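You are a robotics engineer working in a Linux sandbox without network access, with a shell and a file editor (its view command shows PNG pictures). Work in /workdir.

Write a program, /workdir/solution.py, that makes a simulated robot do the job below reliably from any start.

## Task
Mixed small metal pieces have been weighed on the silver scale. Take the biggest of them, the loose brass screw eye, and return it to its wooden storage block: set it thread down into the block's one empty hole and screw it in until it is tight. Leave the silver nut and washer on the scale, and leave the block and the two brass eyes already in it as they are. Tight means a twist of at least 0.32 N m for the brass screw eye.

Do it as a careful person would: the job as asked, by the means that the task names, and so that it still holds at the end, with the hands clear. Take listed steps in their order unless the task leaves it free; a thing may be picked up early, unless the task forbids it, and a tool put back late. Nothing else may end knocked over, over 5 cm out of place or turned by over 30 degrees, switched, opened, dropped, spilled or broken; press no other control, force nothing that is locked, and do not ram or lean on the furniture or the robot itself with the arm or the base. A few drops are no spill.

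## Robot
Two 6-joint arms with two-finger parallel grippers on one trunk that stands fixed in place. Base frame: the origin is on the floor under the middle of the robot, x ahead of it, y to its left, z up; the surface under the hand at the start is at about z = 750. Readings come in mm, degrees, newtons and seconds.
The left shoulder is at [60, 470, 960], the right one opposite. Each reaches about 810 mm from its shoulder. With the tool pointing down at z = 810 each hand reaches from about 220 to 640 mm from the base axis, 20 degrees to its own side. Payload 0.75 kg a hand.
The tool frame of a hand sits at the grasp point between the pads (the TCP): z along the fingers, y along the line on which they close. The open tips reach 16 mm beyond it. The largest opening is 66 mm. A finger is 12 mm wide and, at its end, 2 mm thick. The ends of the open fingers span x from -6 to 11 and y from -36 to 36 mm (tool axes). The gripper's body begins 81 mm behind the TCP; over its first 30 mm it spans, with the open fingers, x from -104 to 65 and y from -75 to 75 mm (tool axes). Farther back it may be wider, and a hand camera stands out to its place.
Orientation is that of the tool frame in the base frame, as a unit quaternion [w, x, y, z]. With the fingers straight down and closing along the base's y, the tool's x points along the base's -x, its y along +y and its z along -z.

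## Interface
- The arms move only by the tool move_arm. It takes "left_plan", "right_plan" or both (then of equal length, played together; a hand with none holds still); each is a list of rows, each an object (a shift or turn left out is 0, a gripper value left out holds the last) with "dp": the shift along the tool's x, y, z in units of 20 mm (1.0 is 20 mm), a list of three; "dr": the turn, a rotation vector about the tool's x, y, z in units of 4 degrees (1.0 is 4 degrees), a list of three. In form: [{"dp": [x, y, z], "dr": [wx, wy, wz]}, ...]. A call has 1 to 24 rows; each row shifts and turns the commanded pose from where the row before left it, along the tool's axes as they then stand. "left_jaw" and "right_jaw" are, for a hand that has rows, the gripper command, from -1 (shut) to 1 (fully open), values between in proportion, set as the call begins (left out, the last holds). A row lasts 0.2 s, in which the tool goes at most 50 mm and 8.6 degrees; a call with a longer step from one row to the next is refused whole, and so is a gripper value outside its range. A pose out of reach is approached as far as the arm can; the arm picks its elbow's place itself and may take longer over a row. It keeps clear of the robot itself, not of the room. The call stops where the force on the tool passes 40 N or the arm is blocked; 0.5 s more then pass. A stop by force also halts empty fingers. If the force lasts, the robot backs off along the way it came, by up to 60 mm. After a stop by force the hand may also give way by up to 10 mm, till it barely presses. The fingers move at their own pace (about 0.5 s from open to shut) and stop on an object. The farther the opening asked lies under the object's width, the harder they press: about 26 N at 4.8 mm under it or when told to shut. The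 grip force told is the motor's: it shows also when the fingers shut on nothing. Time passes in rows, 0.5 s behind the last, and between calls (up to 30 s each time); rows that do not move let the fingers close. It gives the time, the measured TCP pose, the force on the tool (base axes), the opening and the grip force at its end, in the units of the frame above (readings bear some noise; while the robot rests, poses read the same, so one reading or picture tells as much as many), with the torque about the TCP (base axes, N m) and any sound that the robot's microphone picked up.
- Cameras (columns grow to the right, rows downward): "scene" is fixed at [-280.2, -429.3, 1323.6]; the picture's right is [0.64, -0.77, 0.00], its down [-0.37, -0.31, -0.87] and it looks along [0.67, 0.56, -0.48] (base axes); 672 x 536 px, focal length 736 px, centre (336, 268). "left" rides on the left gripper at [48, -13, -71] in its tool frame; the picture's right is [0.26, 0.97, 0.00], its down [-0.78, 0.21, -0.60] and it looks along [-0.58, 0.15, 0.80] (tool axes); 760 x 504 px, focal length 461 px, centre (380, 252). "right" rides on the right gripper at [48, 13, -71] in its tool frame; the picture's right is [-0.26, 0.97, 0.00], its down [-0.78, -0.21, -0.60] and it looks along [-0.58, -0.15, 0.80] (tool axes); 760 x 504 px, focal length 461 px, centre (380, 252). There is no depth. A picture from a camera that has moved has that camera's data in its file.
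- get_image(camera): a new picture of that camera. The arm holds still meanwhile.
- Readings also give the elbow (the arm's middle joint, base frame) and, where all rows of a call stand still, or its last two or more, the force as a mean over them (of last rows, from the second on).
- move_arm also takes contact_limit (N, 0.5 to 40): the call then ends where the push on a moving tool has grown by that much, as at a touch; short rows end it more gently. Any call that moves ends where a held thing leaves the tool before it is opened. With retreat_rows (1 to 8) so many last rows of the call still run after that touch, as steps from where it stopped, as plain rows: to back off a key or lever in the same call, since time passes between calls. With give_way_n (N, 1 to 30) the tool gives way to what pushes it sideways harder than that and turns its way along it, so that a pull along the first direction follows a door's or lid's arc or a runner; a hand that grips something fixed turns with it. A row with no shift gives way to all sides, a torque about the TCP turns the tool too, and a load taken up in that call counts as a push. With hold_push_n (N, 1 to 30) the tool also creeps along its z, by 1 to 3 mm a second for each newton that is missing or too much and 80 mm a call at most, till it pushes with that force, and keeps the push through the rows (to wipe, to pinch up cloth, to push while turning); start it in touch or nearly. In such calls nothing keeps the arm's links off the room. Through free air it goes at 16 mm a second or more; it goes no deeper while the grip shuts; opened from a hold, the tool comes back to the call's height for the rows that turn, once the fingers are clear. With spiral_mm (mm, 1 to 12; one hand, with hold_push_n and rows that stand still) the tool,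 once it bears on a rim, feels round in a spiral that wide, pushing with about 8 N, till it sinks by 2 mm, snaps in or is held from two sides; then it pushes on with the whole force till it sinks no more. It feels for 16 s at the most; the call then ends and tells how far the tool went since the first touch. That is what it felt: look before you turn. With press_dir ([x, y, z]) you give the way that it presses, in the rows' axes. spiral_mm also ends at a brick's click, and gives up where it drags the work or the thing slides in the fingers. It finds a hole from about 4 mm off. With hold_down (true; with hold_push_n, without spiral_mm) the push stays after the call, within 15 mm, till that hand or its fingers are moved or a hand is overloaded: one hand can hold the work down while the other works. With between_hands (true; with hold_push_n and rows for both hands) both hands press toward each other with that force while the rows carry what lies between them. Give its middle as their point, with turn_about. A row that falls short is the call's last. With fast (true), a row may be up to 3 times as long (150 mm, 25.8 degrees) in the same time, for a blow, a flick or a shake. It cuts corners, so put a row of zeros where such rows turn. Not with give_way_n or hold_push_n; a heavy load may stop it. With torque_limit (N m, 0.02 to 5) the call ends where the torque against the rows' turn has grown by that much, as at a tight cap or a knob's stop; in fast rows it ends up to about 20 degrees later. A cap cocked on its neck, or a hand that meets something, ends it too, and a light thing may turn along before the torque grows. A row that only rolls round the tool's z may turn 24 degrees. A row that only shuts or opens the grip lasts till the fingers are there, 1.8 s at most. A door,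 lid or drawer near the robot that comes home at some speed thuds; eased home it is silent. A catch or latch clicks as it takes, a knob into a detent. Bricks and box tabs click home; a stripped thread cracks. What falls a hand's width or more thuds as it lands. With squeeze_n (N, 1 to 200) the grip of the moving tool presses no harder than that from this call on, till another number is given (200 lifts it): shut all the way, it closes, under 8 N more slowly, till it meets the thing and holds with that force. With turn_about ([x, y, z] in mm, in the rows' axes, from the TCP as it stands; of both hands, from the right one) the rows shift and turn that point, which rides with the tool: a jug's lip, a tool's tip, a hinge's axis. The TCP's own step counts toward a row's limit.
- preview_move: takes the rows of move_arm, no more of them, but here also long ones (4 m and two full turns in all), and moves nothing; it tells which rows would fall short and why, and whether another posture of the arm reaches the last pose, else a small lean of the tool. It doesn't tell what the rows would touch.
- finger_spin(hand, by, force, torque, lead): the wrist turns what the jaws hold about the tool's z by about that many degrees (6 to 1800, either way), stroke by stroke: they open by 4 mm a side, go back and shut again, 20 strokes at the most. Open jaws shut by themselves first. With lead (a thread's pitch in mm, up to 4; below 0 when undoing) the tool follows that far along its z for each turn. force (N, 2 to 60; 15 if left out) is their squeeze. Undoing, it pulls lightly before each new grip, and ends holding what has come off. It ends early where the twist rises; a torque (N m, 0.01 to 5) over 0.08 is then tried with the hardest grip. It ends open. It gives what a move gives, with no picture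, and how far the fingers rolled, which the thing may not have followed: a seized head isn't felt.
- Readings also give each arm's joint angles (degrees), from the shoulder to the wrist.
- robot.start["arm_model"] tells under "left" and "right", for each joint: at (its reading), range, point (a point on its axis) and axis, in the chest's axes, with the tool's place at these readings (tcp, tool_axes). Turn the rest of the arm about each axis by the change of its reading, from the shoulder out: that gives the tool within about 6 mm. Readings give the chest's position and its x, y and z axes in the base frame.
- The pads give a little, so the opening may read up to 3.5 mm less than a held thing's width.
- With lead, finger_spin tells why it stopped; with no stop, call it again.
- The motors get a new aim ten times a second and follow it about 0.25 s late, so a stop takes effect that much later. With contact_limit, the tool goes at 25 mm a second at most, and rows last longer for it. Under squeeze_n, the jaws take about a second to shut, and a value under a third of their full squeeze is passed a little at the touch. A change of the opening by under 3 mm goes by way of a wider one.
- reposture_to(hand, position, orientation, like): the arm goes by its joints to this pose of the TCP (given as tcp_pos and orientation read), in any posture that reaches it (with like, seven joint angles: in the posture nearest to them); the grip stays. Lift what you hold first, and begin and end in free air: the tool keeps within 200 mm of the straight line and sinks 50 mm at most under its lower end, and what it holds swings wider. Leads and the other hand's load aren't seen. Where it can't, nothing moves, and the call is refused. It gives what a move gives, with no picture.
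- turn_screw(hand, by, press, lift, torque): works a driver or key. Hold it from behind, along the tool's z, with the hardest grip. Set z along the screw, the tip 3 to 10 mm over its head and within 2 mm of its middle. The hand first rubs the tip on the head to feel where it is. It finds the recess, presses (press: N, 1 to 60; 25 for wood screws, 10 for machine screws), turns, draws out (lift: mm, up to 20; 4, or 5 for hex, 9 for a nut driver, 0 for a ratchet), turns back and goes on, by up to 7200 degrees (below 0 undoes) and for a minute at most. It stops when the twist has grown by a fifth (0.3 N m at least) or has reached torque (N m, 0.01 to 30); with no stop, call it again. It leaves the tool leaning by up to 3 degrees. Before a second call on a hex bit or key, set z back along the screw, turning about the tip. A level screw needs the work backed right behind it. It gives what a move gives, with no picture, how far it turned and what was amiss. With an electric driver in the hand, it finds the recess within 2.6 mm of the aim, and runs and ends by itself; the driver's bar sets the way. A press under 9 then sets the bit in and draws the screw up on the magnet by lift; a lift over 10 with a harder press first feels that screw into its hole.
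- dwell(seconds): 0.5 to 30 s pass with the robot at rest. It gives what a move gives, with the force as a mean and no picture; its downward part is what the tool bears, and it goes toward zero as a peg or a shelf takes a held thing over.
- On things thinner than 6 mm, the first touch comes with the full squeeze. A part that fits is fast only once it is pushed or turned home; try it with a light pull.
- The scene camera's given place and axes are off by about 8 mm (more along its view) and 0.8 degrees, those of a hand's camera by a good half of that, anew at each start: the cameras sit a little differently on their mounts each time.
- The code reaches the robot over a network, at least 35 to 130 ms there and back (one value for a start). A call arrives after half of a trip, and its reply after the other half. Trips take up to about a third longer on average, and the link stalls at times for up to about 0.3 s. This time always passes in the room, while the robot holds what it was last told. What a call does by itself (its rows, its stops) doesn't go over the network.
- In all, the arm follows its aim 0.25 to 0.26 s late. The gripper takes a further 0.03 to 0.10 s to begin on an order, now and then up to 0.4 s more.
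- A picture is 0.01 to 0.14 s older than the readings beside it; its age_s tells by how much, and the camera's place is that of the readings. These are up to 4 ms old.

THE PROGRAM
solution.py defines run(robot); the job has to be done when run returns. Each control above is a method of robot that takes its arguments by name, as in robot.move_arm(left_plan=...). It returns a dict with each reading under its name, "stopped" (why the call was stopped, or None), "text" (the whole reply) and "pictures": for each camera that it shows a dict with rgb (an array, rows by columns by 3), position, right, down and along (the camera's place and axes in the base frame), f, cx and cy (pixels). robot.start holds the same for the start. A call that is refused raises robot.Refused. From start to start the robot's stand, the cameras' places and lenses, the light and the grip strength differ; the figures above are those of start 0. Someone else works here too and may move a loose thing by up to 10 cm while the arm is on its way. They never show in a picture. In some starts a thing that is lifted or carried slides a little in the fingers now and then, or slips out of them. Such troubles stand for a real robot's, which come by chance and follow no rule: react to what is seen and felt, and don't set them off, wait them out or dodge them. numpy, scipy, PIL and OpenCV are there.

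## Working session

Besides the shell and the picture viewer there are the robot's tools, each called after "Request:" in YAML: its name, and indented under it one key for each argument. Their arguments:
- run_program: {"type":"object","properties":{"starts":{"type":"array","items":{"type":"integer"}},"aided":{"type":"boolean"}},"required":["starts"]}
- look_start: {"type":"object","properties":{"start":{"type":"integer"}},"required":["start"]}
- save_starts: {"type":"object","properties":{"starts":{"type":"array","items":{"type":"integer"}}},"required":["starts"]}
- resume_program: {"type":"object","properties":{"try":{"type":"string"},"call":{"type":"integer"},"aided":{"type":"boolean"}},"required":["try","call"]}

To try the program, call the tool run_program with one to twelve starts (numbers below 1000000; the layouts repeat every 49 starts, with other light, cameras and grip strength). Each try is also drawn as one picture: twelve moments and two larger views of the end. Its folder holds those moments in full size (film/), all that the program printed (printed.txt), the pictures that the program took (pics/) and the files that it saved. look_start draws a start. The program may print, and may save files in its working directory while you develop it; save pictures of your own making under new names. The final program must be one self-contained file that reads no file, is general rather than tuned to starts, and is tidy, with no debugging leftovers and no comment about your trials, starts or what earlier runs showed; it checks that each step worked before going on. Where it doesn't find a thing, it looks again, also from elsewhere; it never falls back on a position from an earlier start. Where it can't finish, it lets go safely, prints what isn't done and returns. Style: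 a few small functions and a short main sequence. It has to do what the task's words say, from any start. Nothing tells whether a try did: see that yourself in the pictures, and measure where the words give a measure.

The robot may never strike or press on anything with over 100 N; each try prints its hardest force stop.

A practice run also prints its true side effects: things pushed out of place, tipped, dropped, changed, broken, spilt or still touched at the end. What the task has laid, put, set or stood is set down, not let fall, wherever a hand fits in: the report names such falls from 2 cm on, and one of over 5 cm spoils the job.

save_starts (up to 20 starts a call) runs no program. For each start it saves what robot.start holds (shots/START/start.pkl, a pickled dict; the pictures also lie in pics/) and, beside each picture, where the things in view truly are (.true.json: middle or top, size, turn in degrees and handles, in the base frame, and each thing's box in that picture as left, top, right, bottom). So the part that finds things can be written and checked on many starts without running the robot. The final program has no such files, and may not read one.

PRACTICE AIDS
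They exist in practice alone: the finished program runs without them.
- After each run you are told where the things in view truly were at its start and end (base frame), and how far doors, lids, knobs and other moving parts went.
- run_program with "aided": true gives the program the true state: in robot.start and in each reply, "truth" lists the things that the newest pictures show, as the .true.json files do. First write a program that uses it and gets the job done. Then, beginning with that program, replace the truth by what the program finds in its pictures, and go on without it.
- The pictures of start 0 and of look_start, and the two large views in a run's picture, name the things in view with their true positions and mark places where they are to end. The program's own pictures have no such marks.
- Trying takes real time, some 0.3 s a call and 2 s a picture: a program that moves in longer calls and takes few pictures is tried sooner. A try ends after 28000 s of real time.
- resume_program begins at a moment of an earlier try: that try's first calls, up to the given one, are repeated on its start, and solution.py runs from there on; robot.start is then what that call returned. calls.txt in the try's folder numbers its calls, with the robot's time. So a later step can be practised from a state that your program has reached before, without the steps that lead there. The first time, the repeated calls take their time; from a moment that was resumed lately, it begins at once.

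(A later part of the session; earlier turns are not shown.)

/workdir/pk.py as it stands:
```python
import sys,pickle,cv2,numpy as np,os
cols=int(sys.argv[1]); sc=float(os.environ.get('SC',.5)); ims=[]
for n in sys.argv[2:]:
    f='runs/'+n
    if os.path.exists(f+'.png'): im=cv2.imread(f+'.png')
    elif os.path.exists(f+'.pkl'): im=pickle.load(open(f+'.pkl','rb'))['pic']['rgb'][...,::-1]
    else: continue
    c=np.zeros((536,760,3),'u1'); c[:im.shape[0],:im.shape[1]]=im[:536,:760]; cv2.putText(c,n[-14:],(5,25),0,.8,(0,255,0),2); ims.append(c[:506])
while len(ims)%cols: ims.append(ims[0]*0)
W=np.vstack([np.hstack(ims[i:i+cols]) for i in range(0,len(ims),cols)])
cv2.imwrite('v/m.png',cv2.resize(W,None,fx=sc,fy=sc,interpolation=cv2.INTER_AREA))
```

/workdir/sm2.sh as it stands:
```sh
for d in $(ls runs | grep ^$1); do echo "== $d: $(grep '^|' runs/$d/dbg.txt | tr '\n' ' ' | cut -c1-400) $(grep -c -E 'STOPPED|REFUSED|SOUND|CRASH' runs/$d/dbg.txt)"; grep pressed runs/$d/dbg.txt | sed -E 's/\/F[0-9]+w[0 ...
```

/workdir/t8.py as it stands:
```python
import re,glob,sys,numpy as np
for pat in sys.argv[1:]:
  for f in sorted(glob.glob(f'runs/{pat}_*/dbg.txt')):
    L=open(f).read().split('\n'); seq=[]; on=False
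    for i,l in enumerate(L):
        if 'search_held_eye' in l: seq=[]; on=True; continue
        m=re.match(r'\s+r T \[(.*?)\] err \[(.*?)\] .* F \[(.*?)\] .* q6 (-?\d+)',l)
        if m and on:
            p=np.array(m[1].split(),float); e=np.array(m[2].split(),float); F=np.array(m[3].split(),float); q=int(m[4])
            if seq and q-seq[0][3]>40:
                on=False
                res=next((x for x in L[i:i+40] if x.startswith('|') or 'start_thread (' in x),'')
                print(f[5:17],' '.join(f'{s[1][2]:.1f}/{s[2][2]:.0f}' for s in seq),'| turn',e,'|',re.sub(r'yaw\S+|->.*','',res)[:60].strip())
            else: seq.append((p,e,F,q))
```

Request:
run_program:
  starts: [119,113,124,125,126,127,128,129,130,131,132,133]

```text
start 119: the program ran to its end; ended at 577 s after 305 calls; force stops 0; side effects: none; picture: runs/043_start119/film.png
truly, at the start (base frame, mm): test block middle [310.0, -130.0, 772.0], turned -90.0 degrees; brass screw eye middle [310.0, -130.0, 804.0], turned -90.0 degrees; brass screw eye middle [310.0, -190.0, 804.0], turned -90.0 degrees; parts scale tare button middle [244.0, 155.0, 769.0], slid to -0.0 (shut 0.0, open 2.0); brass screw eye middle [330.0, 191.0, 771.0], turned -95.0 degrees; parts scale middle [330.0, 210.0, 759.0], turned -90.0 degrees; washer middle [290.0, 265.0, 769.0], turned -90.0 degrees; nut middle [390.0, 250.0, 772.0], turned -90.0 degrees; screw eye middle [646.0, -66.0, 793.0], turned -74.0 degrees; spring clamp middle [647.0, 41.0, 796.0], turned 60.0 degrees
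truly, at the end (base frame, mm): test block middle [299.0, -128.0, 772.0], turned -95.0 degrees; brass screw eye middle [293.0, -187.0, 804.0], turned -95.0 degrees; washer middle [290.0, 265.0, 769.0], turned -90.0 degrees; nut middle [390.0, 250.0, 772.0], turned -90.0 degrees; parts scale middle [330.0, 210.0, 759.0], turned -90.0 degrees; brass screw eye middle [299.0, -128.0, 804.0], turned -95.0 degrees; parts scale tare button middle [244.0, 155.0, 769.0], slid to -0.0 (shut 0.0, open 2.0); brass screw eye middle [304.0, -68.0, 804.0], turned 19.0 degrees; capture button middle [525.0, -570.0, 784.0], slid to -0.0 (shut 0.0, open 2.0)
truly, parts that move: parts scale tare button slides from 0 (shut) to 2 (open) mm: -0 at the start, -0 to -0 on the way, -0 at the end; clamp lever turns from 0 (shut) to 27 (open) degrees: -0 at the start, -0 to -0 on the way, -0 at the end; clamp lever turns from 0 (shut) to 27 (open) degrees: -0 at the start, -0 to -0 on the way, -0 at the end; clamp lever turns from 0 (shut) to 27 (open) degrees: -0 at the start, -0 to -0 on the way, -0 at the end; capture button slides from 0 (shut) to 2 (open) mm: -0 at the start, -0 to -0 on the way, -0 at the end

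start 113: the program ran to its end; ended at 570 s after 317 calls; force stops 0; side effects: none; picture: runs/043_start113/film.png
truly, at the start (base frame, mm): test block middle [310.0, -130.0, 772.0], turned -90.0 degrees; brass screw eye middle [310.0, -190.0, 804.0], turned -90.0 degrees; brass screw eye middle [310.0, -130.0, 804.0], turned -90.0 degrees; brass screw eye middle [330.0, 191.0, 771.0], turned -95.0 degrees; parts scale tare button middle [244.0, 155.0, 769.0], slid to -0.0 (shut 0.0, open 2.0); parts scale middle [330.0, 210.0, 759.0], turned -90.0 degrees; nut middle [390.0, 250.0, 772.0], turned -90.0 degrees; washer middle [290.0, 265.0, 769.0], turned -90.0 degrees; screw eye middle [646.0, -66.0, 793.0], turned -74.0 degrees; clamp lever middle [709.0, -82.0, 796.0], turned to -0.0 degrees (shut 0.0, open 27.0); spring clamp middle [708.0, -66.0, 796.0], turned 1.0 degrees; spring clamp middle [647.0, 41.0, 796.0], turned 60.0 degrees; clamp lever middle [662.0, 33.0, 796.0], turned to -0.0 degrees (shut 0.0, open 27.0); foam pad middle [685.0, 8.0, 770.0]; clamp tray middle [512.0, 410.0, 766.0], turned -90.0 degrees
truly, at the end (base frame, mm): test block middle [305.0, -133.0, 772.0], turned -96.0 degrees; brass screw eye middle [299.0, -192.0, 804.0], turned -96.0 degrees; washer middle [290.0, 265.0, 769.0], turned -90.0 degrees; nut middle [390.0, 250.0, 772.0], turned -90.0 degrees; brass screw eye middle [305.0, -133.0, 804.0], turned -96.0 degrees; parts scale middle [330.0, 210.0, 759.0], turned -90.0 degrees; parts scale tare button middle [244.0, 155.0, 769.0], slid to -0.0 (shut 0.0, open 2.0); brass screw eye middle [311.0, -73.0, 804.0], turned 17.0 degrees; clamp tray middle [512.0, 410.0, 766.0], turned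 -90.0 degrees; capture button middle [525.0, -570.0, 784.0], slid to -0.0 (shut 0.0, open 2.0); eye tray middle [512.0, 565.0, 766.0], turned -90.0 degrees; screw eye middle [646.0, -66.0, 793.0], turned -74.0 degrees; spring clamp middle [647.0, 41.0, 796.0], turned 60.0 degrees
truly, parts that move: parts scale tare button slides from 0 (shut) to 2 (open) mm: -0 at the start, -0 to -0 on the way, -0 at the end; clamp lever turns from 0 (shut) to 27 (open) degrees: -0 at the start, -0 to -0 on the way, -0 at the end; clamp lever turns from 0 (shut) to 27 (open) degrees: -0 at the start, -0 to -0 on the way, -0 at the end; clamp lever turns from 0 (shut) to 27 (open) degrees: -0 at the start, -0 to -0 on the way, -0 at the end; capture button slides from 0 (shut) to 2 (open) mm: -0 at the start, -0 to -0 on the way, -0 at the end

start 124: the program ran to its end; ended at 611 s after 348 calls; force stops 0; side effects: none; picture: runs/043_start124/film.png
truly, at the start (base frame, mm): test block middle [310.0, -180.0, 772.0], turned -90.0 degrees; brass screw eye middle [330.0, 141.0, 771.0], turned -95.0 degrees; parts scale tare button middle [244.0, 105.0, 769.0], slid to -0.0 (shut 0.0, open 2.0); parts scale middle [330.0, 160.0, 759.0], turned -90.0 degrees; brass screw eye middle [310.0, -240.0, 804.0], turned -90.0 degrees; nut middle [390.0, 200.0, 772.0], turned -90.0 degrees; washer middle [290.0, 215.0, 769.0], turned -90.0 degrees; brass screw eye middle [310.0, -180.0, 804.0], turned -90.0 degrees; capture button middle [525.0, -620.0, 784.0], slid to -0.0 (shut 0.0, open 2.0); spring clamp middle [647.0, -9.0, 796.0], turned 60.0 degrees; peg stand middle [744.0, -353.0, 792.0], turned -76.0 degrees; clamp lever middle [662.0, -17.0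, 796.0], turned to -0.0 degrees (shut 0.0, open 27.0); screw eye middle [646.0, -116.0, 793.0], turned -74.0 degrees; clamp lever middle [709.0, -132.0, 796.0], turned to -0.0 degrees (shut 0.0, open 27.0); clamp tray middle [512.0, 360.0, 766.0], turned -90.0 degrees; spring clamp middle [708.0, -116.0, 796.0], turned 1.0 degrees
truly, at the end (base frame, mm): test block middle [302.0, -176.0, 772.0], turned -90.0 degrees; brass screw eye middle [302.0, -236.0, 804.0], turned -90.0 degrees; brass screw eye middle [302.0, -176.0, 804.0], turned -90.0 degrees; washer middle [290.0, 215.0, 769.0], turned -90.0 degrees; nut middle [390.0, 200.0, 772.0], turned -90.0 degrees; brass screw eye middle [303.0, -116.0, 804.0], turned 11.0 degrees; parts scale middle [330.0, 160.0, 759.0], turned -90.0 degrees; parts scale tare button middle [244.0, 105.0, 769.0], slid to -0.0 (shut 0.0, open 2.0); clamp tray middle [512.0, 360.0, 766.0], turned -90.0 degrees; eye tray middle [512.0, 515.0, 766.0], turned -90.0 degrees; screw eye middle [646.0, -116.0, 793.0], turned -74.0 degrees; capture button middle [525.0, -620.0, 784.0], slid to -0.0 (shut 0.0, open 2.0); clamp lever middle [709.0, -132.0, 796.0], turned to -0.0 degrees (shut 0.0, open 27.0)
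truly, parts that move: parts scale tare button slides from 0 (shut) to 2 (open) mm: -0 at the start, -0 to -0 on the way, -0 at the end; capture button slides from 0 (shut) to 2 (open) mm: -0 at the start, -0 to -0 on the way, -0 at the end; clamp lever turns from 0 (shut) to 27 (open) degrees: -0 at the start, -0 to -0 on the way, -0 at the end; clamp lever turns from 0 (shut) to 27 (open) degrees: -0 at the start, -0 to -0 on the way, -0 at the end; clamp lever turns from 0 (shut) to 27 (open) degrees: -0 at the start, -0 to -0 on the way, -0 at the end

start 125: the program ran to its end; ended at 567 s after 312 calls; force stops 0; side effects: none; picture: runs/043_start125/film.png
truly, at the start (base frame, mm): test block middle [310.0, -230.0, 772.0], turned -90.0 degrees; brass screw eye middle [330.0, 91.0, 771.0], turned -95.0 degrees; brass screw eye middle [310.0, -290.0, 804.0], turned -90.0 degrees; parts scale middle [330.0, 110.0, 759.0], turned -90.0 degrees; parts scale tare button middle [244.0, 55.0, 769.0], slid to -0.0 (shut 0.0, open 2.0); nut middle [390.0, 150.0, 772.0], turned -90.0 degrees; brass screw eye middle [310.0, -230.0, 804.0], turned -90.0 degrees; washer middle [290.0, 165.0, 769.0], turned -90.0 degrees; spring clamp middle [647.0, -60.0, 796.0], turned 60.0 degrees; clamp lever middle [662.0, -67.0, 796.0], turned to -0.0 degrees (shut 0.0, open 27.0); screw eye middle [646.0, -167.0, 793.0], turned -75.0 degrees; clamp tray middle [512.0, 310.0, 766.0], turned -90.0 degrees; foam pad middle [685.0, -92.0, 770.0]
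truly, at the end (base frame, mm): test block middle [307.0, -232.0, 772.0], turned -92.0 degrees; brass screw eye middle [305.0, -292.0, 804.0], turned -92.0 degrees; brass screw eye middle [307.0, -232.0, 804.0], turned -92.0 degrees; brass screw eye middle [309.0, -172.0, 804.0], turned 24.0 degrees; washer middle [290.0, 165.0, 769.0], turned -90.0 degrees; nut middle [390.0, 150.0, 772.0], turned -90.0 degrees; parts scale middle [330.0, 110.0, 759.0], turned -90.0 degrees; clamp tray middle [512.0, 310.0, 766.0], turned -90.0 degrees; parts scale tare button middle [244.0, 55.0, 769.0], slid to -0.0 (shut 0.0, open 2.0); eye tray middle [512.0, 465.0, 766.0], turned -90.0 degrees; screw eye middle [646.0, -167.0, 793.0], turned -75.0 degrees; clamp lever middle [709.0, -182.0, 796.0], turned to -0.0 degrees (shut 0.0, open 27.0); spring clamp middle [647.0, -60.0, 796.0], turned 60.0 degrees; spring clamp middle [708.0, -166.0, 796.0], turned 1.0 degrees; clamp lever middle [662.0, -67.0, 796.0], turned to -0.0 degrees (shut 0.0, open 27.0)
truly, parts that move: parts scale tare button slides from 0 (shut) to 2 (open) mm: -0 at the start, -0 to -0 on the way, -0 at the end; clamp lever turns from 0 (shut) to 27 (open) degrees: -0 at the start, -0 to -0 on the way, -0 at the end; clamp lever turns from 0 (shut) to 27 (open) degrees: -0 at the start, -0 to -0 on the way, -0 at the end; clamp lever turns from 0 (shut) to 27 (open) degrees: -0 at the start, -0 to -0 on the way, -0 at the end

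start 126: the program ran to its end; ended at 605 s after 325 calls; force stops 0; side effects: none; picture: runs/043_start126/film.png
truly, at the start (base frame, mm): test block middle [310.0, -180.0, 772.0], turned -90.0 degrees; brass screw eye middle [310.0, -180.0, 804.0], turned -90.0 degrees; brass screw eye middle [310.0, -240.0, 804.0], turned -90.0 degrees; parts scale tare button middle [244.0, 105.0, 769.0], slid to -0.0 (shut 0.0, open 2.0); brass screw eye middle [330.0, 141.0, 771.0], turned -95.0 degrees; parts scale middle [330.0, 160.0, 759.0], turned -90.0 degrees; washer middle [290.0, 215.0, 769.0], turned -90.0 degrees; nut middle [390.0, 200.0, 772.0], turned -90.0 degrees
truly, at the end (base frame, mm): test block middle [302.0, -182.0, 772.0], turned -96.0 degrees; brass screw eye middle [296.0, -242.0, 804.0], turned -96.0 degrees; brass screw eye middle [302.0, -182.0, 804.0], turned -96.0 degrees; washer middle [290.0, 215.0, 769.0], turned -90.0 degrees; nut middle [390.0, 200.0, 772.0], turned -90.0 degrees; brass screw eye middle [309.0, -122.0, 804.0], turned 17.0 degrees; parts scale middle [330.0, 160.0, 759.0], turned -90.0 degrees; clamp tray middle [512.0, 360.0, 766.0], turned -90.0 degrees; parts scale tare button middle [244.0, 105.0, 769.0], slid to -0.0 (shut 0.0, open 2.0); eye tray middle [512.0, 515.0, 766.0], turned -90.0 degrees; screw eye middle [646.0, -117.0, 793.0], turned -75.0 degrees; clamp lever middle [709.0, -132.0, 796.0], turned to -0.0 degrees (shut 0.0, open 27.0)
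truly, parts that move: parts scale tare button slides from 0 (shut) to 2 (open) mm: -0 at the start, -0 to -0 on the way, -0 at the end; capture button slides from 0 (shut) to 2 (open) mm: -0 at the start, -0 to -0 on the way, -0 at the end; clamp lever turns from 0 (shut) to 27 (open) degrees: -0 at the start, -0 to -0 on the way, -0 at the end; clamp lever turns from 0 (shut) to 27 (open) degrees: -0 at the start, -0 to -0 on the way, -0 at the end; clamp lever turns from 0 (shut) to 27 (open) degrees: -0 at the start, -0 to -0 on the way, -0 at the end

start 127: the program ran to its end; ended at 228 s after 157 calls; force stops 0; side effects: none; picture: runs/043_start127/film.png
truly, at the start (base frame, mm): test block middle [310.0, -230.0, 772.0], turned -90.0 degrees; parts scale tare button middle [244.0, 55.0, 769.0], slid to -0.0 (shut 0.0, open 2.0); brass screw eye middle [330.0, 91.0, 771.0], turned -95.0 degrees; parts scale middle [330.0, 110.0, 759.0], turned -90.0 degrees; brass screw eye middle [310.0, -230.0, 804.0], turned -90.0 degrees; washer middle [290.0, 165.0, 769.0], turned -90.0 degrees; nut middle [390.0, 150.0, 772.0], turned -90.0 degrees; brass screw eye middle [310.0, -290.0, 804.0], turned -90.0 degrees; spring clamp middle [647.0, -60.0, 796.0], turned 60.0 degrees; clamp lever middle [662.0, -67.0, 796.0], turned to -0.0 degrees (shut 0.0, open 27.0); screw eye middle [646.0, -167.0, 793.0], turned -75.0 degrees
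truly, at the end (base frame, mm): test block middle [310.0, -230.0, 772.0], turned -90.0 degrees; brass screw eye middle [291.0, -62.0, 753.0], turned -132.0 degrees; brass screw eye middle [310.0, -290.0, 804.0], turned -90.0 degrees; parts scale tare button middle [244.0, 55.0, 769.0], slid to -0.0 (shut 0.0, open 2.0); brass screw eye middle [310.0, -230.0, 804.0], turned -90.0 degrees; parts scale middle [330.0, 110.0, 759.0], turned -90.0 degrees; nut middle [390.0, 150.0, 772.0], turned -90.0 degrees; washer middle [290.0, 165.0, 769.0], turned -90.0 degrees; screw eye middle [646.0, -167.0, 793.0], turned -75.0 degrees; foam pad middle [685.0, -92.0, 770.0]; spring clamp middle [708.0, -166.0, 796.0], turned 1.0 degrees; clamp lever middle [709.0, -182.0, 796.0], turned to -0.0 degrees (shut 0.0, open 27.0)
truly, parts that move: parts scale tare button slides from 0 (shut) to 2 (open) mm: -0 at the start, -0 to -0 on the way, -0 at the end; clamp lever turns from 0 (shut) to 27 (open) degrees: -0 at the start, -0 to -0 on the way, -0 at the end; clamp lever turns from 0 (shut) to 27 (open) degrees: -0 at the start, -0 to -0 on the way, -0 at the end; clamp lever turns from 0 (shut) to 27 (open) degrees: -0 at the start, -0 to -0 on the way, -0 at the end

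start 128: the program ran to its end; ended at 576 s after 323 calls; force stops 0; side effects: none; picture: runs/043_start128/film.png
truly, at the start (base frame, mm): test block middle [310.0, -180.0, 772.0], turned -90.0 degrees; brass screw eye middle [310.0, -240.0, 804.0], turned -90.0 degrees; brass screw eye middle [310.0, -180.0, 804.0], turned -90.0 degrees; parts scale tare button middle [244.0, 105.0, 769.0], slid to -0.0 (shut 0.0, open 2.0); brass screw eye middle [330.0, 141.0, 771.0], turned -95.0 degrees; parts scale middle [330.0, 160.0, 759.0], turned -90.0 degrees; washer middle [290.0, 215.0, 769.0], turned -90.0 degrees; nut middle [390.0, 200.0, 772.0], turned -90.0 degrees; screw eye middle [646.0, -117.0, 793.0], turned -75.0 degrees; spring clamp middle [647.0, -10.0, 796.0], turned 60.0 degrees
truly, at the end (base frame, mm): test block middle [306.0, -176.0, 772.0], turned -90.0 degrees; brass screw eye middle [306.0, -236.0, 804.0], turned -90.0 degrees; brass screw eye middle [306.0, -176.0, 804.0], turned -90.0 degrees; washer middle [290.0, 215.0, 769.0], turned -90.0 degrees; nut middle [390.0, 200.0, 772.0], turned -90.0 degrees; brass screw eye middle [306.0, -116.0, 804.0], turned 21.0 degrees; parts scale middle [330.0, 160.0, 759.0], turned -90.0 degrees; clamp tray middle [512.0, 360.0, 766.0], turned -90.0 degrees; parts scale tare button middle [244.0, 105.0, 769.0], slid to -0.0 (shut 0.0, open 2.0)
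truly, parts that move: parts scale tare button slides from 0 (shut) to 2 (open) mm: -0 at the start, -0 to -0 on the way, -0 at the end; clamp lever turns from 0 (shut) to 27 (open) degrees: -0 at the start, -0 to -0 on the way, -0 at the end; clamp lever turns from 0 (shut) to 27 (open) degrees: -0 at the start, -0 to -0 on the way, -0 at the end; clamp lever turns from 0 (shut) to 27 (open) degrees: -0 at the start, -0 to -0 on the way, -0 at the end

start 129: the program ran to its end; ended at 595 s after 332 calls; force stops 0; side effects: none; picture: runs/043_start129/film.png
truly, at the start (base frame, mm): test block middle [310.0, -230.0, 772.0], turned -90.0 degrees; parts scale tare button middle [244.0, 55.0, 769.0], slid to -0.0 (shut 0.0, open 2.0); brass screw eye middle [330.0, 91.0, 771.0], turned -95.0 degrees; parts scale middle [330.0, 110.0, 759.0], turned -90.0 degrees; brass screw eye middle [310.0, -230.0, 804.0], turned -90.0 degrees; washer middle [290.0, 165.0, 769.0], turned -90.0 degrees; brass screw eye middle [310.0, -290.0, 804.0], turned -90.0 degrees; nut middle [390.0, 150.0, 772.0], turned -90.0 degrees; spring clamp middle [647.0, -60.0, 796.0], turned 60.0 degrees; clamp lever middle [662.0, -67.0, 796.0], turned to -0.0 degrees (shut 0.0, open 27.0); screw eye middle [646.0, -167.0, 793.0], turned -75.0 degrees
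truly, at the end (base frame, mm): test block middle [307.0, -231.0, 772.0], turned -97.0 degrees; brass screw eye middle [299.0, -290.0, 804.0], turned -97.0 degrees; brass screw eye middle [307.0, -231.0, 804.0], turned -97.0 degrees; brass screw eye middle [314.0, -171.0, 804.0], turned 13.0 degrees; washer middle [290.0, 165.0, 769.0], turned -90.0 degrees; nut middle [390.0, 150.0, 772.0], turned -90.0 degrees; parts scale middle [330.0, 110.0, 759.0], turned -90.0 degrees; clamp tray middle [512.0, 310.0, 766.0], turned -90.0 degrees; parts scale tare button middle [244.0, 55.0, 769.0], slid to -0.0 (shut 0.0, open 2.0); eye tray middle [512.0, 465.0, 766.0], turned -90.0 degrees; screw eye middle [646.0, -167.0, 793.0], turned -75.0 degrees; spring clamp middle [647.0, -60.0, 796.0], turned 60.0 degrees; clamp lever middle [709.0, -182.0, 796.0], turned to -0.0 degrees (shut 0.0, open 27.0); spring clamp middle [708.0, -166.0, 796.0], turned 1.0 degrees; clamp lever middle [662.0, -67.0, 796.0], turned to -0.0 degrees (shut 0.0, open 27.0)
truly, parts that move: parts scale tare button slides from 0 (shut) to 2 (open) mm: -0 at the start, -0 to -0 on the way, -0 at the end; clamp lever turns from 0 (shut) to 27 (open) degrees: -0 at the start, -0 to -0 on the way, -0 at the end; clamp lever turns from 0 (shut) to 27 (open) degrees: -0 at the start, -0 to -0 on the way, -0 at the end; clamp lever turns from 0 (shut) to 27 (open) degrees: -0 at the start, -0 to -0 on the way, -0 at the end

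start 130: the program ran to its end; ended at 658 s after 366 calls; force stops 0; side effects: none; picture: runs/043_start130/film.png
truly, at the start (base frame, mm): test block middle [310.0, -180.0, 772.0], turned -90.0 degrees; brass screw eye middle [330.0, 141.0, 771.0], turned -95.0 degrees; parts scale tare button middle [244.0, 105.0, 769.0], slid to -0.0 (shut 0.0, open 2.0); parts scale middle [330.0, 160.0, 759.0], turned -90.0 degrees; brass screw eye middle [310.0, -240.0, 804.0], turned -90.0 degrees; brass screw eye middle [310.0, -180.0, 804.0], turned -90.0 degrees; nut middle [390.0, 200.0, 772.0], turned -90.0 degrees; washer middle [290.0, 215.0, 769.0], turned -90.0 degrees; spring clamp middle [647.0, -9.0, 796.0], turned 60.0 degrees; clamp lever middle [662.0, -17.0, 796.0], turned to -0.0 degrees (shut 0.0, open 27.0); screw eye middle [646.0, -116.0, 793.0], turned -74.0 degrees; foam pad middle [685.0, -42.0, 770.0]; screw eye middle [725.0, -6.0, 793.0], turned -109.0 degrees; spring clamp middle [708.0, -116.0, 796.0], turned 1.0 degrees; clamp tray middle [512.0, 360.0, 766.0], turned -90.0 degrees; clamp lever middle [709.0, -132.0, 796.0], turned to -0.0 degrees (shut 0.0, open 27.0)
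truly, at the end (base frame, mm): test block middle [312.0, -182.0, 772.0], turned -92.0 degrees; brass screw eye middle [310.0, -242.0, 804.0], turned -92.0 degrees; brass screw eye middle [312.0, -182.0, 804.0], turned -92.0 degrees; washer middle [290.0, 215.0, 769.0], turned -90.0 degrees; nut middle [390.0, 200.0, 772.0], turned -90.0 degrees; brass screw eye middle [314.0, -122.0, 804.0], turned 15.0 degrees; parts scale middle [330.0, 160.0, 759.0], turned -90.0 degrees; parts scale tare button middle [244.0, 105.0, 769.0], slid to -0.0 (shut 0.0, open 2.0); clamp tray middle [512.0, 360.0, 766.0], turned -90.0 degrees; eye tray middle [512.0, 515.0, 766.0], turned -90.0 degrees; screw eye middle [646.0, -116.0, 793.0], turned -74.0 degrees
truly, parts that move: parts scale tare button slides from 0 (shut) to 2 (open) mm: -0 at the start, -0 to -0 on the way, -0 at the end; clamp lever turns from 0 (shut) to 27 (open) degrees: -0 at the start, -0 to -0 on the way, -0 at the end; clamp lever turns from 0 (shut) to 27 (open) degrees: -0 at the start, -0 to -0 on the way, -0 at the end; clamp lever turns from 0 (shut) to 27 (open) degrees: -0 at the start, -0 to -0 on the way, -0 at the end; capture button slides from 0 (shut) to 2 (open) mm: -0 at the start, -0 to -0 on the way, -0 at the end

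start 131: the program ran to its end; ended at 601 s after 329 calls; force stops 0; side effects: none; picture: runs/043_start131/film.png
truly, at the start (base frame, mm): test block middle [310.0, -230.0, 772.0], turned -90.0 degrees; parts scale tare button middle [244.0, 55.0, 769.0], slid to -0.0 (shut 0.0, open 2.0); brass screw eye middle [330.0, 91.0, 771.0], turned -95.0 degrees; brass screw eye middle [310.0, -290.0, 804.0], turned -90.0 degrees; parts scale middle [330.0, 110.0, 759.0], turned -90.0 degrees; brass screw eye middle [310.0, -230.0, 804.0], turned -90.0 degrees; washer middle [290.0, 165.0, 769.0], turned -90.0 degrees; nut middle [390.0, 150.0, 772.0], turned -90.0 degrees; spring clamp middle [647.0, -59.0, 796.0], turned 60.0 degrees; clamp lever middle [662.0, -67.0, 796.0], turned to -0.0 degrees (shut 0.0, open 27.0); screw eye middle [646.0, -166.0, 793.0], turned -74.0 degrees
truly, at the end (base frame, mm): test block middle [308.0, -233.0, 772.0], turned -97.0 degrees; brass screw eye middle [301.0, -292.0, 804.0], turned -97.0 degrees; brass screw eye middle [308.0, -233.0, 804.0], turned -97.0 degrees; brass screw eye middle [315.0, -173.0, 804.0], turned 18.0 degrees; washer middle [290.0, 165.0, 769.0], turned -90.0 degrees; nut middle [390.0, 150.0, 772.0], turned -90.0 degrees; parts scale middle [330.0, 110.0, 759.0], turned -90.0 degrees; parts scale tare button middle [244.0, 55.0, 769.0], slid to -0.0 (shut 0.0, open 2.0); screw eye middle [646.0, -166.0, 793.0], turned -74.0 degrees; clamp lever middle [709.0, -182.0, 796.0], turned to -0.0 degrees (shut 0.0, open 27.0); spring clamp middle [708.0, -166.0, 796.0], turned 1.0 degrees
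truly, parts that move: parts scale tare button slides from 0 (shut) to 2 (open) mm: -0 at the start, -0 to -0 on the way, -0 at the end; clamp lever turns from 0 (shut) to 27 (open) degrees: -0 at the start, -0 to -0 on the way, -0 at the end; clamp lever turns from 0 (shut) to 27 (open) degrees: -0 at the start, -0 to -0 on the way, -0 at the end; clamp lever turns from 0 (shut) to 27 (open) degrees: -0 at the start, -0 to -0 on the way, -0 at the end

start 132: the program ran to its end; ended at 560 s after 298 calls; force stops 0; side effects: none; picture: runs/043_start132/film.png
truly, at the start (base frame, mm): test block middle [310.0, -180.0, 772.0], turned -90.0 degrees; brass screw eye middle [310.0, -240.0, 804.0], turned -90.0 degrees; brass screw eye middle [330.0, 141.0, 771.0], turned -95.0 degrees; brass screw eye middle [310.0, -180.0, 804.0], turned -90.0 degrees; parts scale middle [330.0, 160.0, 759.0], turned -90.0 degrees; parts scale tare button middle [244.0, 105.0, 769.0], slid to -0.0 (shut 0.0, open 2.0); nut middle [390.0, 200.0, 772.0], turned -90.0 degrees; washer middle [290.0, 215.0, 769.0], turned -90.0 degrees; spring clamp middle [647.0, -9.0, 796.0], turned 60.0 degrees; screw eye middle [646.0, -116.0, 793.0], turned -74.0 degrees; clamp lever middle [662.0, -17.0, 796.0], turned to -0.0 degrees (shut 0.0, open 27.0); clamp lever middle [709.0, -132.0, 796.0], turned to -0.0 degrees (shut 0.0, open 27.0); clamp tray middle [512.0, 360.0, 766.0], turned -90.0 degrees; spring clamp middle [708.0, -116.0, 796.0], turned 1.0 degrees; foam pad middle [685.0, -42.0, 770.0]; screw eye middle [725.0, -6.0, 793.0], turned -109.0 degrees
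truly, at the end (base frame, mm): test block middle [312.0, -181.0, 772.0], turned -90.0 degrees; brass screw eye middle [312.0, -241.0, 804.0], turned -90.0 degrees; brass screw eye middle [312.0, -181.0, 804.0], turned -90.0 degrees; washer middle [290.0, 215.0, 769.0], turned -90.0 degrees; nut middle [390.0, 200.0, 772.0], turned -90.0 degrees; brass screw eye middle [312.0, -121.0, 804.0], turned 25.0 degrees; parts scale middle [330.0, 160.0, 759.0], turned -90.0 degrees; clamp tray middle [512.0, 360.0, 766.0], turned -90.0 degrees; parts scale tare button middle [244.0, 105.0, 769.0], slid to -0.0 (shut 0.0, open 2.0); eye tray middle [512.0, 515.0, 766.0], turned -90.0 degrees; screw eye middle [646.0, -116.0, 793.0], turned -74.0 degrees
truly, parts that move: parts scale tare button slides from 0 (shut) to 2 (open) mm: -0 at the start, -0 to -0 on the way, -0 at the end; clamp lever turns from 0 (shut) to 27 (open) degrees: -0 at the start, -0 to -0 on the way, -0 at the end; clamp lever turns from 0 (shut) to 27 (open) degrees: -0 at the start, -0 to -0 on the way, -0 at the end; capture button slides from 0 (shut) to 2 (open) mm: -0 at the start, -0 to -0 on the way, -0 at the end; clamp lever turns from 0 (shut) to 27 (open) degrees: -0 at the start, -0 to -0 on the way, -0 at the end

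start 133: the program ran to its end; ended at 560 s after 304 calls; force stops 0; side effects: none; picture: runs/043_start133/film.png
truly, at the start (base frame, mm): test block middle [310.0, -230.0, 772.0], turned -90.0 degrees; brass screw eye middle [330.0, 91.0, 771.0], turned -95.0 degrees; parts scale middle [330.0, 110.0, 759.0], turned -90.0 degrees; parts scale tare button middle [244.0, 55.0, 769.0], slid to -0.0 (shut 0.0, open 2.0); nut middle [390.0, 150.0, 772.0], turned -90.0 degrees; washer middle [290.0, 165.0, 769.0], turned -90.0 degrees; brass screw eye middle [310.0, -290.0, 804.0], turned -90.0 degrees; brass screw eye middle [310.0, -230.0, 804.0], turned -90.0 degrees; spring clamp middle [647.0, -60.0, 796.0], turned 60.0 degrees; clamp lever middle [662.0, -67.0, 796.0], turned to -0.0 degrees (shut 0.0, open 27.0); clamp tray middle [512.0, 310.0, 766.0], turned -90.0 degrees; screw eye middle [646.0, -167.0, 793.0], turned -75.0 degrees; foam pad middle [685.0, -92.0, 770.0]; screw eye middle [725.0, -57.0, 793.0], turned -109.0 degrees
truly, at the end (base frame, mm): test block middle [304.0, -227.0, 772.0], turned -92.0 degrees; brass screw eye middle [303.0, -286.0, 804.0], turned -92.0 degrees; brass screw eye middle [304.0, -227.0, 804.0], turned -92.0 degrees; brass screw eye middle [306.0, -167.0, 804.0], turned 20.0 degrees; washer middle [290.0, 165.0, 769.0], turned -90.0 degrees; nut middle [390.0, 150.0, 772.0], turned -90.0 degrees; parts scale middle [330.0, 110.0, 759.0], turned -90.0 degrees; clamp tray middle [512.0, 310.0, 766.0], turned -90.0 degrees; parts scale tare button middle [244.0, 55.0, 769.0], slid to -0.0 (shut 0.0, open 2.0); eye tray middle [512.0, 465.0, 766.0], turned -90.0 degrees; screw eye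 middle [646.0, -167.0, 793.0], turned -75.0 degrees; spring clamp middle [647.0, -60.0, 796.0], turned 60.0 degrees; clamp lever middle [709.0, -182.0, 796.0], turned to -0.0 degrees (shut 0.0, open 27.0); spring clamp middle [708.0, -166.0, 796.0], turned 1.0 degrees; clamp lever middle [662.0, -67.0, 796.0], turned to -0.0 degrees (shut 0.0, open 27.0)
truly, parts that move: parts scale tare button slides from 0 (shut) to 2 (open) mm: -0 at the start, -0 to -0 on the way, -0 at the end; clamp lever turns from 0 (shut) to 27 (open) degrees: -0 at the start, -0 to -0 on the way, -0 at the end; clamp lever turns from 0 (shut) to 27 (open) degrees: -0 at the start, -0 to -0 on the way, -0 at the end; clamp lever turns from 0 (shut) to 27 (open) degrees: -0 at the start, -0 to -0 on the way, -0 at the end
```

```bash
cd /workdir && sh sm2.sh 043 | cut -c1-230; python3 t8.py 043
```

```text
== 043_start113: | The eye is screwed in with about 0.53 N m.  0
  P25 F33 22 25 30 31 29 30 37 32 32 39 36 34 39 34 35 38 39 39 35 28 33 29 30 29 28 24 18 28 15 27 26 20 15 29 36 56 59 62 75 66 81 88 87
== 043_start119: | The eye is screwed in with about 0.47 N m.  0
  P25 F34 30 24 25 28 33 38 31 37 37 21 36 32 38 36 43 41 40 37 39 40 38 25 36 31 32 30 42 30 33 42 38 20 38 41 50 65 66 78 78 84 89
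== 043_start124: | The eye is screwed in with about 0.43 N m.  0
  P25 F33 14 13 19 23 30 30 30 34 36 32 33 36 38 38 39 33 37 44 41 41 41 33 22 37 33 45 45 34 39 41 35 35 42 44 53 60
  P21 F29 42 52 61 63 64 84 74 68 70 98 69
== 043_start125: | The eye is screwed in with about 0.58 N m.  0
  P25 F34 21 16 21 31 18 19 14 20 19 28 13 37 17 24 24 23 26 17 24 24 33 21 27 25 25 24 18 24 23 21 25 22 24 35 53 54 61 78 72 95
== 043_start126: | The eye is screwed in with about 0.49 N m.  0
  P23 F30 14 18 19 21 37 30 37 34 34 43 36 40 42 41 33 34 35 39 40 36 41 34 33 32 36 40 43 42 32 34 32 36 34 37 48 53
  P22 F28 58 69 73 75 97 82
== 043_start127: | Attempt 1 broke off: the tip is not seen beyond the fingers. | Attempt 2 broke off: the tip is not seen beyond the fingers. | Attempt 3 broke off: the tip is not seen beyond the fingers. | Attempt 4 broke off: t
== 043_start128: | The eye is screwed in with about 0.51 N m.  0
  P27 F27 12 21 17 25 9 9 22 10 14 12 16 9 12 19 19 12 20 18 23 23 23 22 22 25 23 29 23 23 26 27 34 28 32 38 48 55 59 75 87
== 043_start129: | The eye is screwed in with about 0.53 N m.  0
  P25 F34 23 22 12 23 25 26 9 24 26 22 8 23 26 9 30 16 30 17 17 17 26 8 13 24 14 15 19 20 26 22 14 19 23 27 36 43
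  P26 F28 44 65 71 72 84
== 043_start130: | The eye is screwed in with about 0.45 N m.  0
  P27 F28 7 5 5 4 13 24 28 27 28 29 23 29 25 31 30 33 38 36 37 34 31 29 31 29 30 31 28 28 27 18 34 30 27 37 46 53
  P19 F29 33 35 53 54 53 68 69 76 74 76 71 74
== 043_start131: | The eye is screwed in with about 0.49 N m.  0
  P23 F32 17 30 29 30 13 8 14 14 12 33 18 13 10 12 17 17 21 17 21 15 13 14 25 18 30 19 26 21 28 27 23 26 23 23 36 43
  P27 F33 47 56 60 67 70 73
== 043_start132: | The eye is screwed in with about 0.47 N m.  0
  P25 F33 21 28 25 24 34 26 21 30 32 29 27 30 33 40 38 38 33 31 31 30 30 30 27 27 24 27 29 18 31 36 36 33 40 32 45 63 74 83 77
== 043_start133: | The eye is screwed in with about 0.48 N m.  0
  P25 F32 19 14 7 21 11 19 6 12 15 8 19 22 18 12 11 32 17 28 26 28 31 12 34 19 12 16 13 14 23 18 13 19 21 32 43 54 56 61 88
043_start113 0.5/3 -1.0/2 -0.8/1 -1.0/2 -0.2/4 1.5/10 3.3/12 | turn [ 2.1 -0.3  2.1] | start_thread (67.30, 0)
043_start119 1.3/-0 0.1/2 1.4/-0 2.1/5 -0.4/0 1.6/5 3.4/6 | turn [-0.1  0.4  0.9] | start_thread (67.30, 0)
043_start124 0.2/3 1.0/4 0.9/4 2.1/6 0.8/6 0.6/1 0.9/3 2.7/6 4.5/8 | turn [-0.2  0.5  1.7] | start_thread (67.30, 0)
043_start125 -0.3/6 -0.7/7 -1.3/2 -1.1/1 -0.1/2 -1.0/4 -0.8/4 1.0/7 2.7/10 4.5/19 | turn [-0.6  1.1  1.9] | start_thread (67.30, 0)
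043_start126 0.6/4 -0.0/5 0.5/1 0.3/6 1.5/6 -0.1/4 1.9/5 3.6/5 | turn [-0.8  0.2  0.4] | start_thread (67.30, 0)
043_start128 -0.1/2 0.9/2 0.3/5 -0.0/3 1.8/5 3.5/11 | turn [-1.   3.4  3.6] | start_thread (67.30, 0)
043_start129 -1.9/6 -1.5/2 -0.8/1 -2.9/2 -1.3/2 0.4/10 2.2/11 4.0/15 | turn [2.  0.1 3.1] | start_thread (67.30, 0)
043_start130 0.4/2 0.1/3 0.2/2 0.3/3 0.6/4 1.6/6 3.1/6 | turn [1.1 3.  4.6] | start_thread (67.30, 0)
043_start131 1.7/4 1.1/6 0.1/2 0.4/1 0.4/1 0.8/9 2.5/10 4.3/15 | turn [-0.3  1.7  3. ] | start_thread (67.30, 0)
043_start132 1.6/3 0.2/3 0.1/0 -1.0/1 0.6/4 2.2/7 4.0/13 | turn [0.5 4.3 4.7] | start_thread (67.30, 0)
043_start133 -1.4/2 -1.2/2 0.5/6 2.1/16 4.0/15 | turn [2.1 1.4 3.7] | start_thread (67.30, 0)
```

```bash
cd /workdir && grep -v "SAG\|pressed" runs/043_start127/dbg.txt | cut -c1-170 | sed -n '14,140p'
```

```text
    search_eye ([[339.3  66.2 766.5] z[16 99  4] x[-98  16  -6]], 0.98)
v6 l [338.  59. 825.] w 65.8 m 0.2 
    search_eye ([[335.3  66.  767.2] z[17 98  5] x[-98  17  -7]], 0.98)
v7 l [337.  76. 804.] w 65.8 m 0.2 
    search_eye ([[330.6  65.3 767.4] z[17 98  4] x[-98  18  -7]], 0.96)
      l T [337.1 102.2 779.9] err [-1.7  0.7  3.1] [0.  0.2 0.1] F [ 3. -4. 14.] tz 0.11 w 19.0 q6 133
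      l T [335.4 102.9 783. ] err [-0.1  0.   0. ] [0. 0. 0.] F [  6. -12.   2.] tz -0.06 w 19.3 q6 133
      shut l 4.9 [335.6 102.9 782.9] [ 7.9 -9.8  2.4]
>> hand_over
v8 r [363.  40. 906.] w 65.9 m 0.18 
    search_eye ([[365.4  63.5 870.4] z[-46  64 -61] x[-89 -31  34]], 0.99)
v9 r [377.  48. 885.] w 65.9 m 0.18 
    search_eye ([[366.7  62.9 872.3] z[-43  64 -64] x[-90 -29  32]], 0.99)
      shut r 5.0 [365.2  62.  872.2] [ 7.2  9.3 -1.7]
v10 r [ 296. -194.  948.] w 4.9 m 0.18 
    search_block ([[ 312.7 -174.6  793.7] z[  0   0 100] x[-10 -99   0]], 0.97)
    fit_block ([[ 312.7 -174.7  793.6] z[  0   0 100] x[  -9 -100    0]], (149, 313, 24))
>> start_thread
v11 r [ 302. -166.  898.] w 4.9 m 0.18 
    search_held_eye ([[ 301.4 -164.   899.4] z[  6 -23 -97] x[ 26 -94  23]], 0.31)
| Attempt 1 broke off: the tip is not seen beyond the fingers.
>> regroup
v12 r [ 294. -193.  950.] w 4.9 m 0.18 
    search_block ([[ 312.7 -175.   793.7] z[  0   0 100] x[-10 -99   0]], 0.97)
    fit_block ([[ 312.5 -174.8  793.5] z[  0   0 100] x[  -9 -100    0]], (151, 311, 24))
>> start_thread
v13 r [ 301. -168.  897.] w 4.9 m 0.18 
    search_held_eye ([[ 300.2 -165.7  897.8] z[  6 -28 -96] x[ 25 -93  28]], 0.29)
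| Attempt 2 broke off: the tip is not seen beyond the fingers.
>> regroup
v14 r [ 296. -193.  949.] w 4.9 m 0.18 
    search_block ([[ 312.6 -174.3  793.5] z[  0   0 100] x[-10 -99   0]], 0.97)
    fit_block ([[ 312.5 -174.2  793.5] z[  0   0 100] x[  -9 -100    0]], (154, 311, 24))
>> start_thread
v15 r [ 303. -168.  900.] w 4.9 m 0.18 
    search_held_eye ([[ 301.5 -166.8  903.5] z[  8 -30 -95] x[ 25 -92  31]], 0.28)
| Attempt 3 broke off: the tip is not seen beyond the fingers.
>> regroup
>> put_down
      r T [335.2 -50.  844. ] err [ 0.9 -1.9  1.8] [-0.1 -0.2 -0.2] F [2. 4. 5.] tz -0.3 w 4.9 q6 95
      r T [331.8 -50.  838. ] err [ 1.1 -1.9  2.1] [-0.  -0.2 -0.3] F [2. 4. 4.] tz -0.3 w 4.9 q6 97
      r T [328.4 -50.  832. ] err [ 0.  -1.9  1. ] [-0.  -0.1 -0.3] F [2. 4. 4.] tz -0.3 w 4.9 q6 98
      r T [324.9 -50.  826. ] err [ 0.6 -2.   2.1] [-0.1 -0.2 -0.2] F [2. 4. 6.] tz -0.26 w 4.9 q6 99
      r T [321.5 -50.  820. ] err [ 1.2 -2.7  1.6] [-0.  -0.2 -0.3] F [1. 4. 4.] tz -0.29 w 4.9 q6 100
      r T [318. -50. 814.] err [ 1.1 -1.9  1.6] [-0.1 -0.2 -0.4] F [2. 4. 6.] tz -0.26 w 4.9 q6 101
      r T [314.6 -50.  808. ] err [ 3.5 -0.9  7.2] [ 0.2 -1.  -0.2] F [ 3.  4. 10.] tz -0.33 w 4.9 q6 103
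      r T [311.1 -50.  802. ] err [ 5.9  0.4 12.5] [ 0.5 -1.3 -0.1] F [ 2.  4. 16.] tz -0.37 w 5.0 q6 104
v16 r [ 296. -194.  950.] w 65.7 m 0.18 
    search_block ([[ 313.3 -174.8  793.5] z[  0   0 100] x[-10 -99   0]], 0.98)
    fit_block ([[ 312.9 -174.7  793.6] z[  0   0 100] x[  -9 -100    0]], (151, 309, 24))
v17 r [ 296. -194.  950.] w 65.7 m 0.18 
    ring ([[ 312.5 -174.   828.5] z[   0    0 -100] x[ 99 -15   0]], 0.06)
    survey None
v18 l [ 366.  126. 1022.] w 66.1 m 0.2 
    search_eye ([[493.6 311.7 759.8] z[-11 -99  -1] x[ 99 -11   1]], 0.38)
    search_eye ([[479.4 290.9 793.8] z[-11 -99  -1] x[ 99 -11   1]], 0.37)
v19 l [348.  54. 966.] w 66.1 m 0.2 
    search_eye ([[275.7 -38.4 752.1] z[ 99 -11  -5] x[12 99  6]], 0.59)
v20 l [288. -12. 901.] w 66.1 m 0.2 
    search_eye ([[272.8 -61.  745.6] z[100  -9   0] x[ 9 99  6]], 0.85)
>> pick
v21 l [256. -60. 851.] w 66.1 m 0.2 
    search_eye ([[273.1 -68.9 749.3] z[99 -7  7] x[  7 100   0]], 0.85)
v22 l [265. -70. 811.] w 66.1 m 0.2 
    search_eye ([[271.2 -68.3 749.9] z[99 -7  9] x[  7 100  -1]], 0.79)
v23 l [280. -67. 786.] w 66.1 m 0.2 
    search_eye ([[269.4 -65.9 749.9] z[100  -8   6] x[  8 100  -3]], 0.83)
      l T [306.7 -68.7 763.1] err [-0.1 -2.9  6.7] [-0.6 -0.2 -0. ] F [-2.  3.  5.] tz 0.06 w 19.9 q6 61
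      l T [306.6 -71.6 769.8] err [ 1.  -1.6  3.9] [-0.1 -0.1  0. ] F [-2.  3.  0.] tz 0.0 w 19.9 q6 61
      shut l 0.0 [307.  -72.  770.2] [  8.9 -20.9  -0.5]
| Attempt 4 broke off: the fingers missed the eye.
>> regroup
| Attempt 5 broke off: the left hand cannot reach [306. -67. 935.].
>> regroup
| Attempt 6 broke off: the left hand cannot reach [305. -67. 935.].
>> regroup
| Attempt 7 broke off: the left hand cannot reach [306. -68. 935.].
>> regroup
| Attempt 8 broke off: the left hand cannot reach [306. -68. 935.].
>> regroup
| Attempt 9 broke off: the left hand cannot reach [306. -68. 935.].
>> regroup
| Attempt 10 broke off: the left hand cannot reach [306. -68. 935.].
>> regroup
| Attempt 11 broke off: the left hand cannot reach [306. -68. 935.].
>> regroup
| Attempt 12 broke off: the left hand cannot reach [306. -69. 935.].
| Not done: the eye is not screwed tight into the block.
>> regroup
| Not done: the hands are not clear, since the left hand cannot reach [306. -69. 935.].
```

View /workdir/runs/043_start127/film.png

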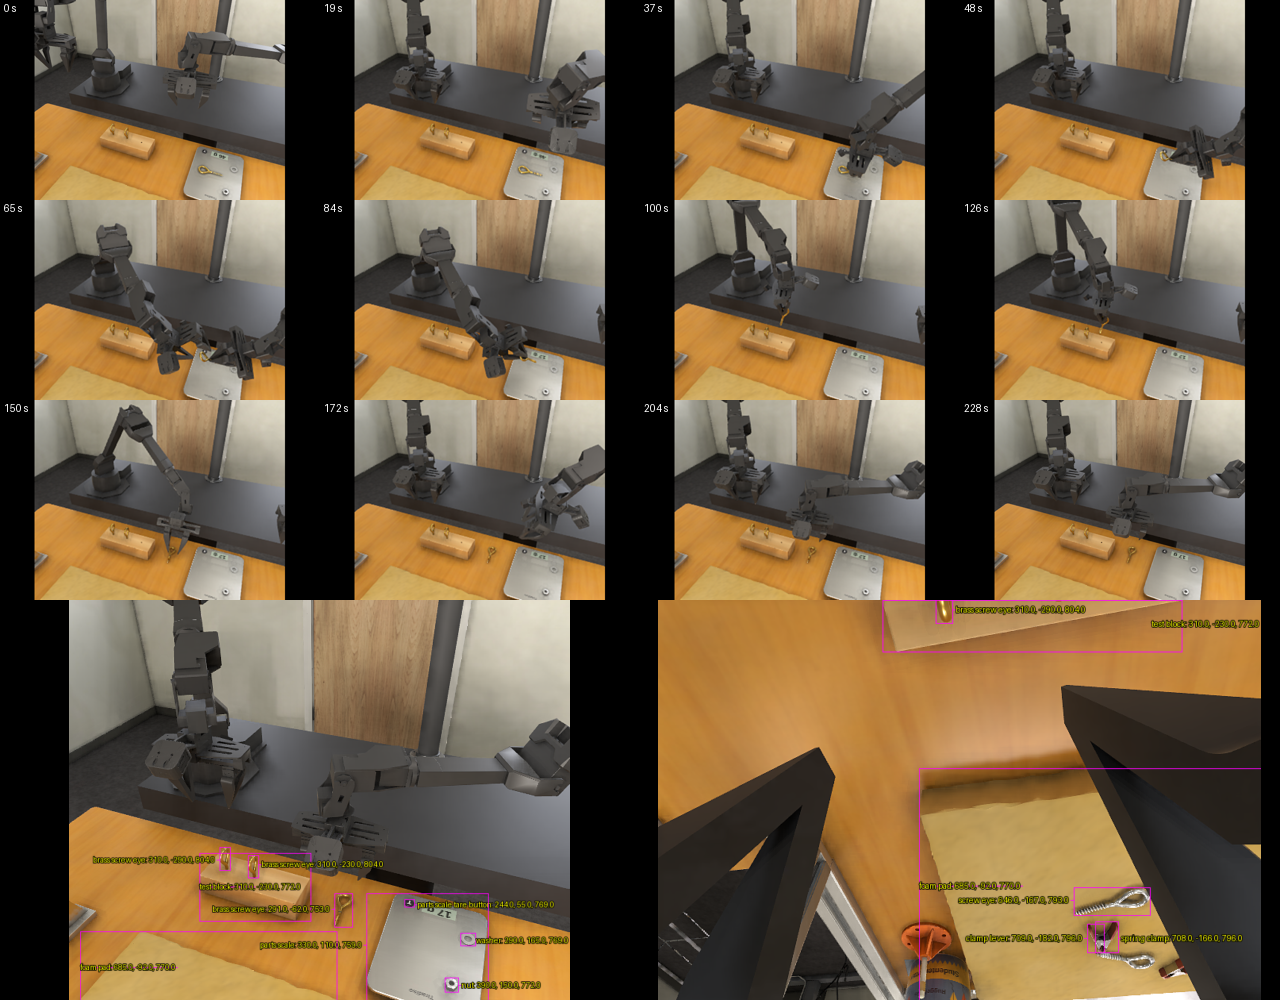

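```bash
cd /workdir && SC=.8 python3 pk.py 2 043_start127/v11 043_start127/v13 043_start127/v15 043_start126/v11; cat t7.py | head -40; grep -h search_held runs/043*/dbg.txt runs/039*/dbg.txt | awk '{print $NF}' | tr '\n' ' '
```

```text
exec(open('ld.py').read())
vo,d=load('036_start106/v10'); vc,dc=load('036_start100/v16')
def mask(v,held):
    m=cv2.morphologyEx(((v.yellow<.35)&(v.light<4.4)).astype('u1'),cv2.MORPH_OPEN,disc(5)); m[:80]=0
    n,l,st,_=cv2.connectedComponentsWithStats(m); m=np.isin(l,[i for i in range(1,n) if st[i,4]>5000]).astype('u1')
    if held: m[40:400,355:400]=1
    return 1-cv2.dilate(m,disc(7))
M=[mask(vo,0),mask(vc,1)]; mp,mR,_=d['mount']; rim=block_rim()[0]; rng=np.random.default_rng(0)
P=rng.uniform(-1,1,(30,4))*[10,10,5,8]; res=[]
for a,b,h,yaw in product(range(0,71,10),range(-45,1,8),(140,160),(0,15,30)):
    sc=[]
    for dx,dy,dz,da in P:
        B=rot(Z,-90+da); p=np.array([b+dx,-a+dy,h+dz]); R=DOWN@rot(Z,yaw-0)
        row=[]
        for m in M:
            for pts in (STANDING_EYES[:len(STANDING_EYES)//2,:3],STANDING_EYES[len(STANDING_EYES)//2:,:3],rim,np.zeros((1,3))):
                uv=vo.project(pts@B.T,p+R@mp,R@mR); row.append((sample(m,uv)*vo.sees(uv)).mean())
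        sc.append(row)
    sc=np.array(sc); lo=np.percentile(sc,10,axis=0)
    res.append((lo[[0,1,3,4,5,7]].min()+lo[[2,6]].mean(),(a,b,h,yaw),lo))
res.sort(key=lambda r:-r[0])
for r in res[:6]+[r for r in res if r[1][2]==140][:5]+[r for r in res if r[1][2]==140 and r[1][3]==0][:3]+[r for r in res if r[1]==(30,-37,140,0)]: print(r[1],r[2])
0.48) 0.58) 0.59) 0.51) 0.52) 0.53) 0.53) 0.50) 0.59) 0.62) 0.57) 0.61) 0.59) 0.31) 0.29) 0.28) 0.43) 0.49) 0.68) 0.67) 0.69) 0.51) 0.56) 0.49) 0.48) 0.59) 0.55) 0.44) 0.46) 0.44) 0.62) 0.65) 0.62) 0.44) 0.48) 0.47) 0.59) 0.59) 0.63) 0.61) 0.66) 0.66) 0.70) 0.54) 0.63) 0.56) 0.58) 0.55) 0.56) 0.53) 0.57) 0.55) 0.56) 0.65) 0.61) 0.63) 0.60) 0.62) 0.61) 0.63) 0.62) 0.62) 0.63) 0.60) 0.60) 0.62) 0.68) 
```

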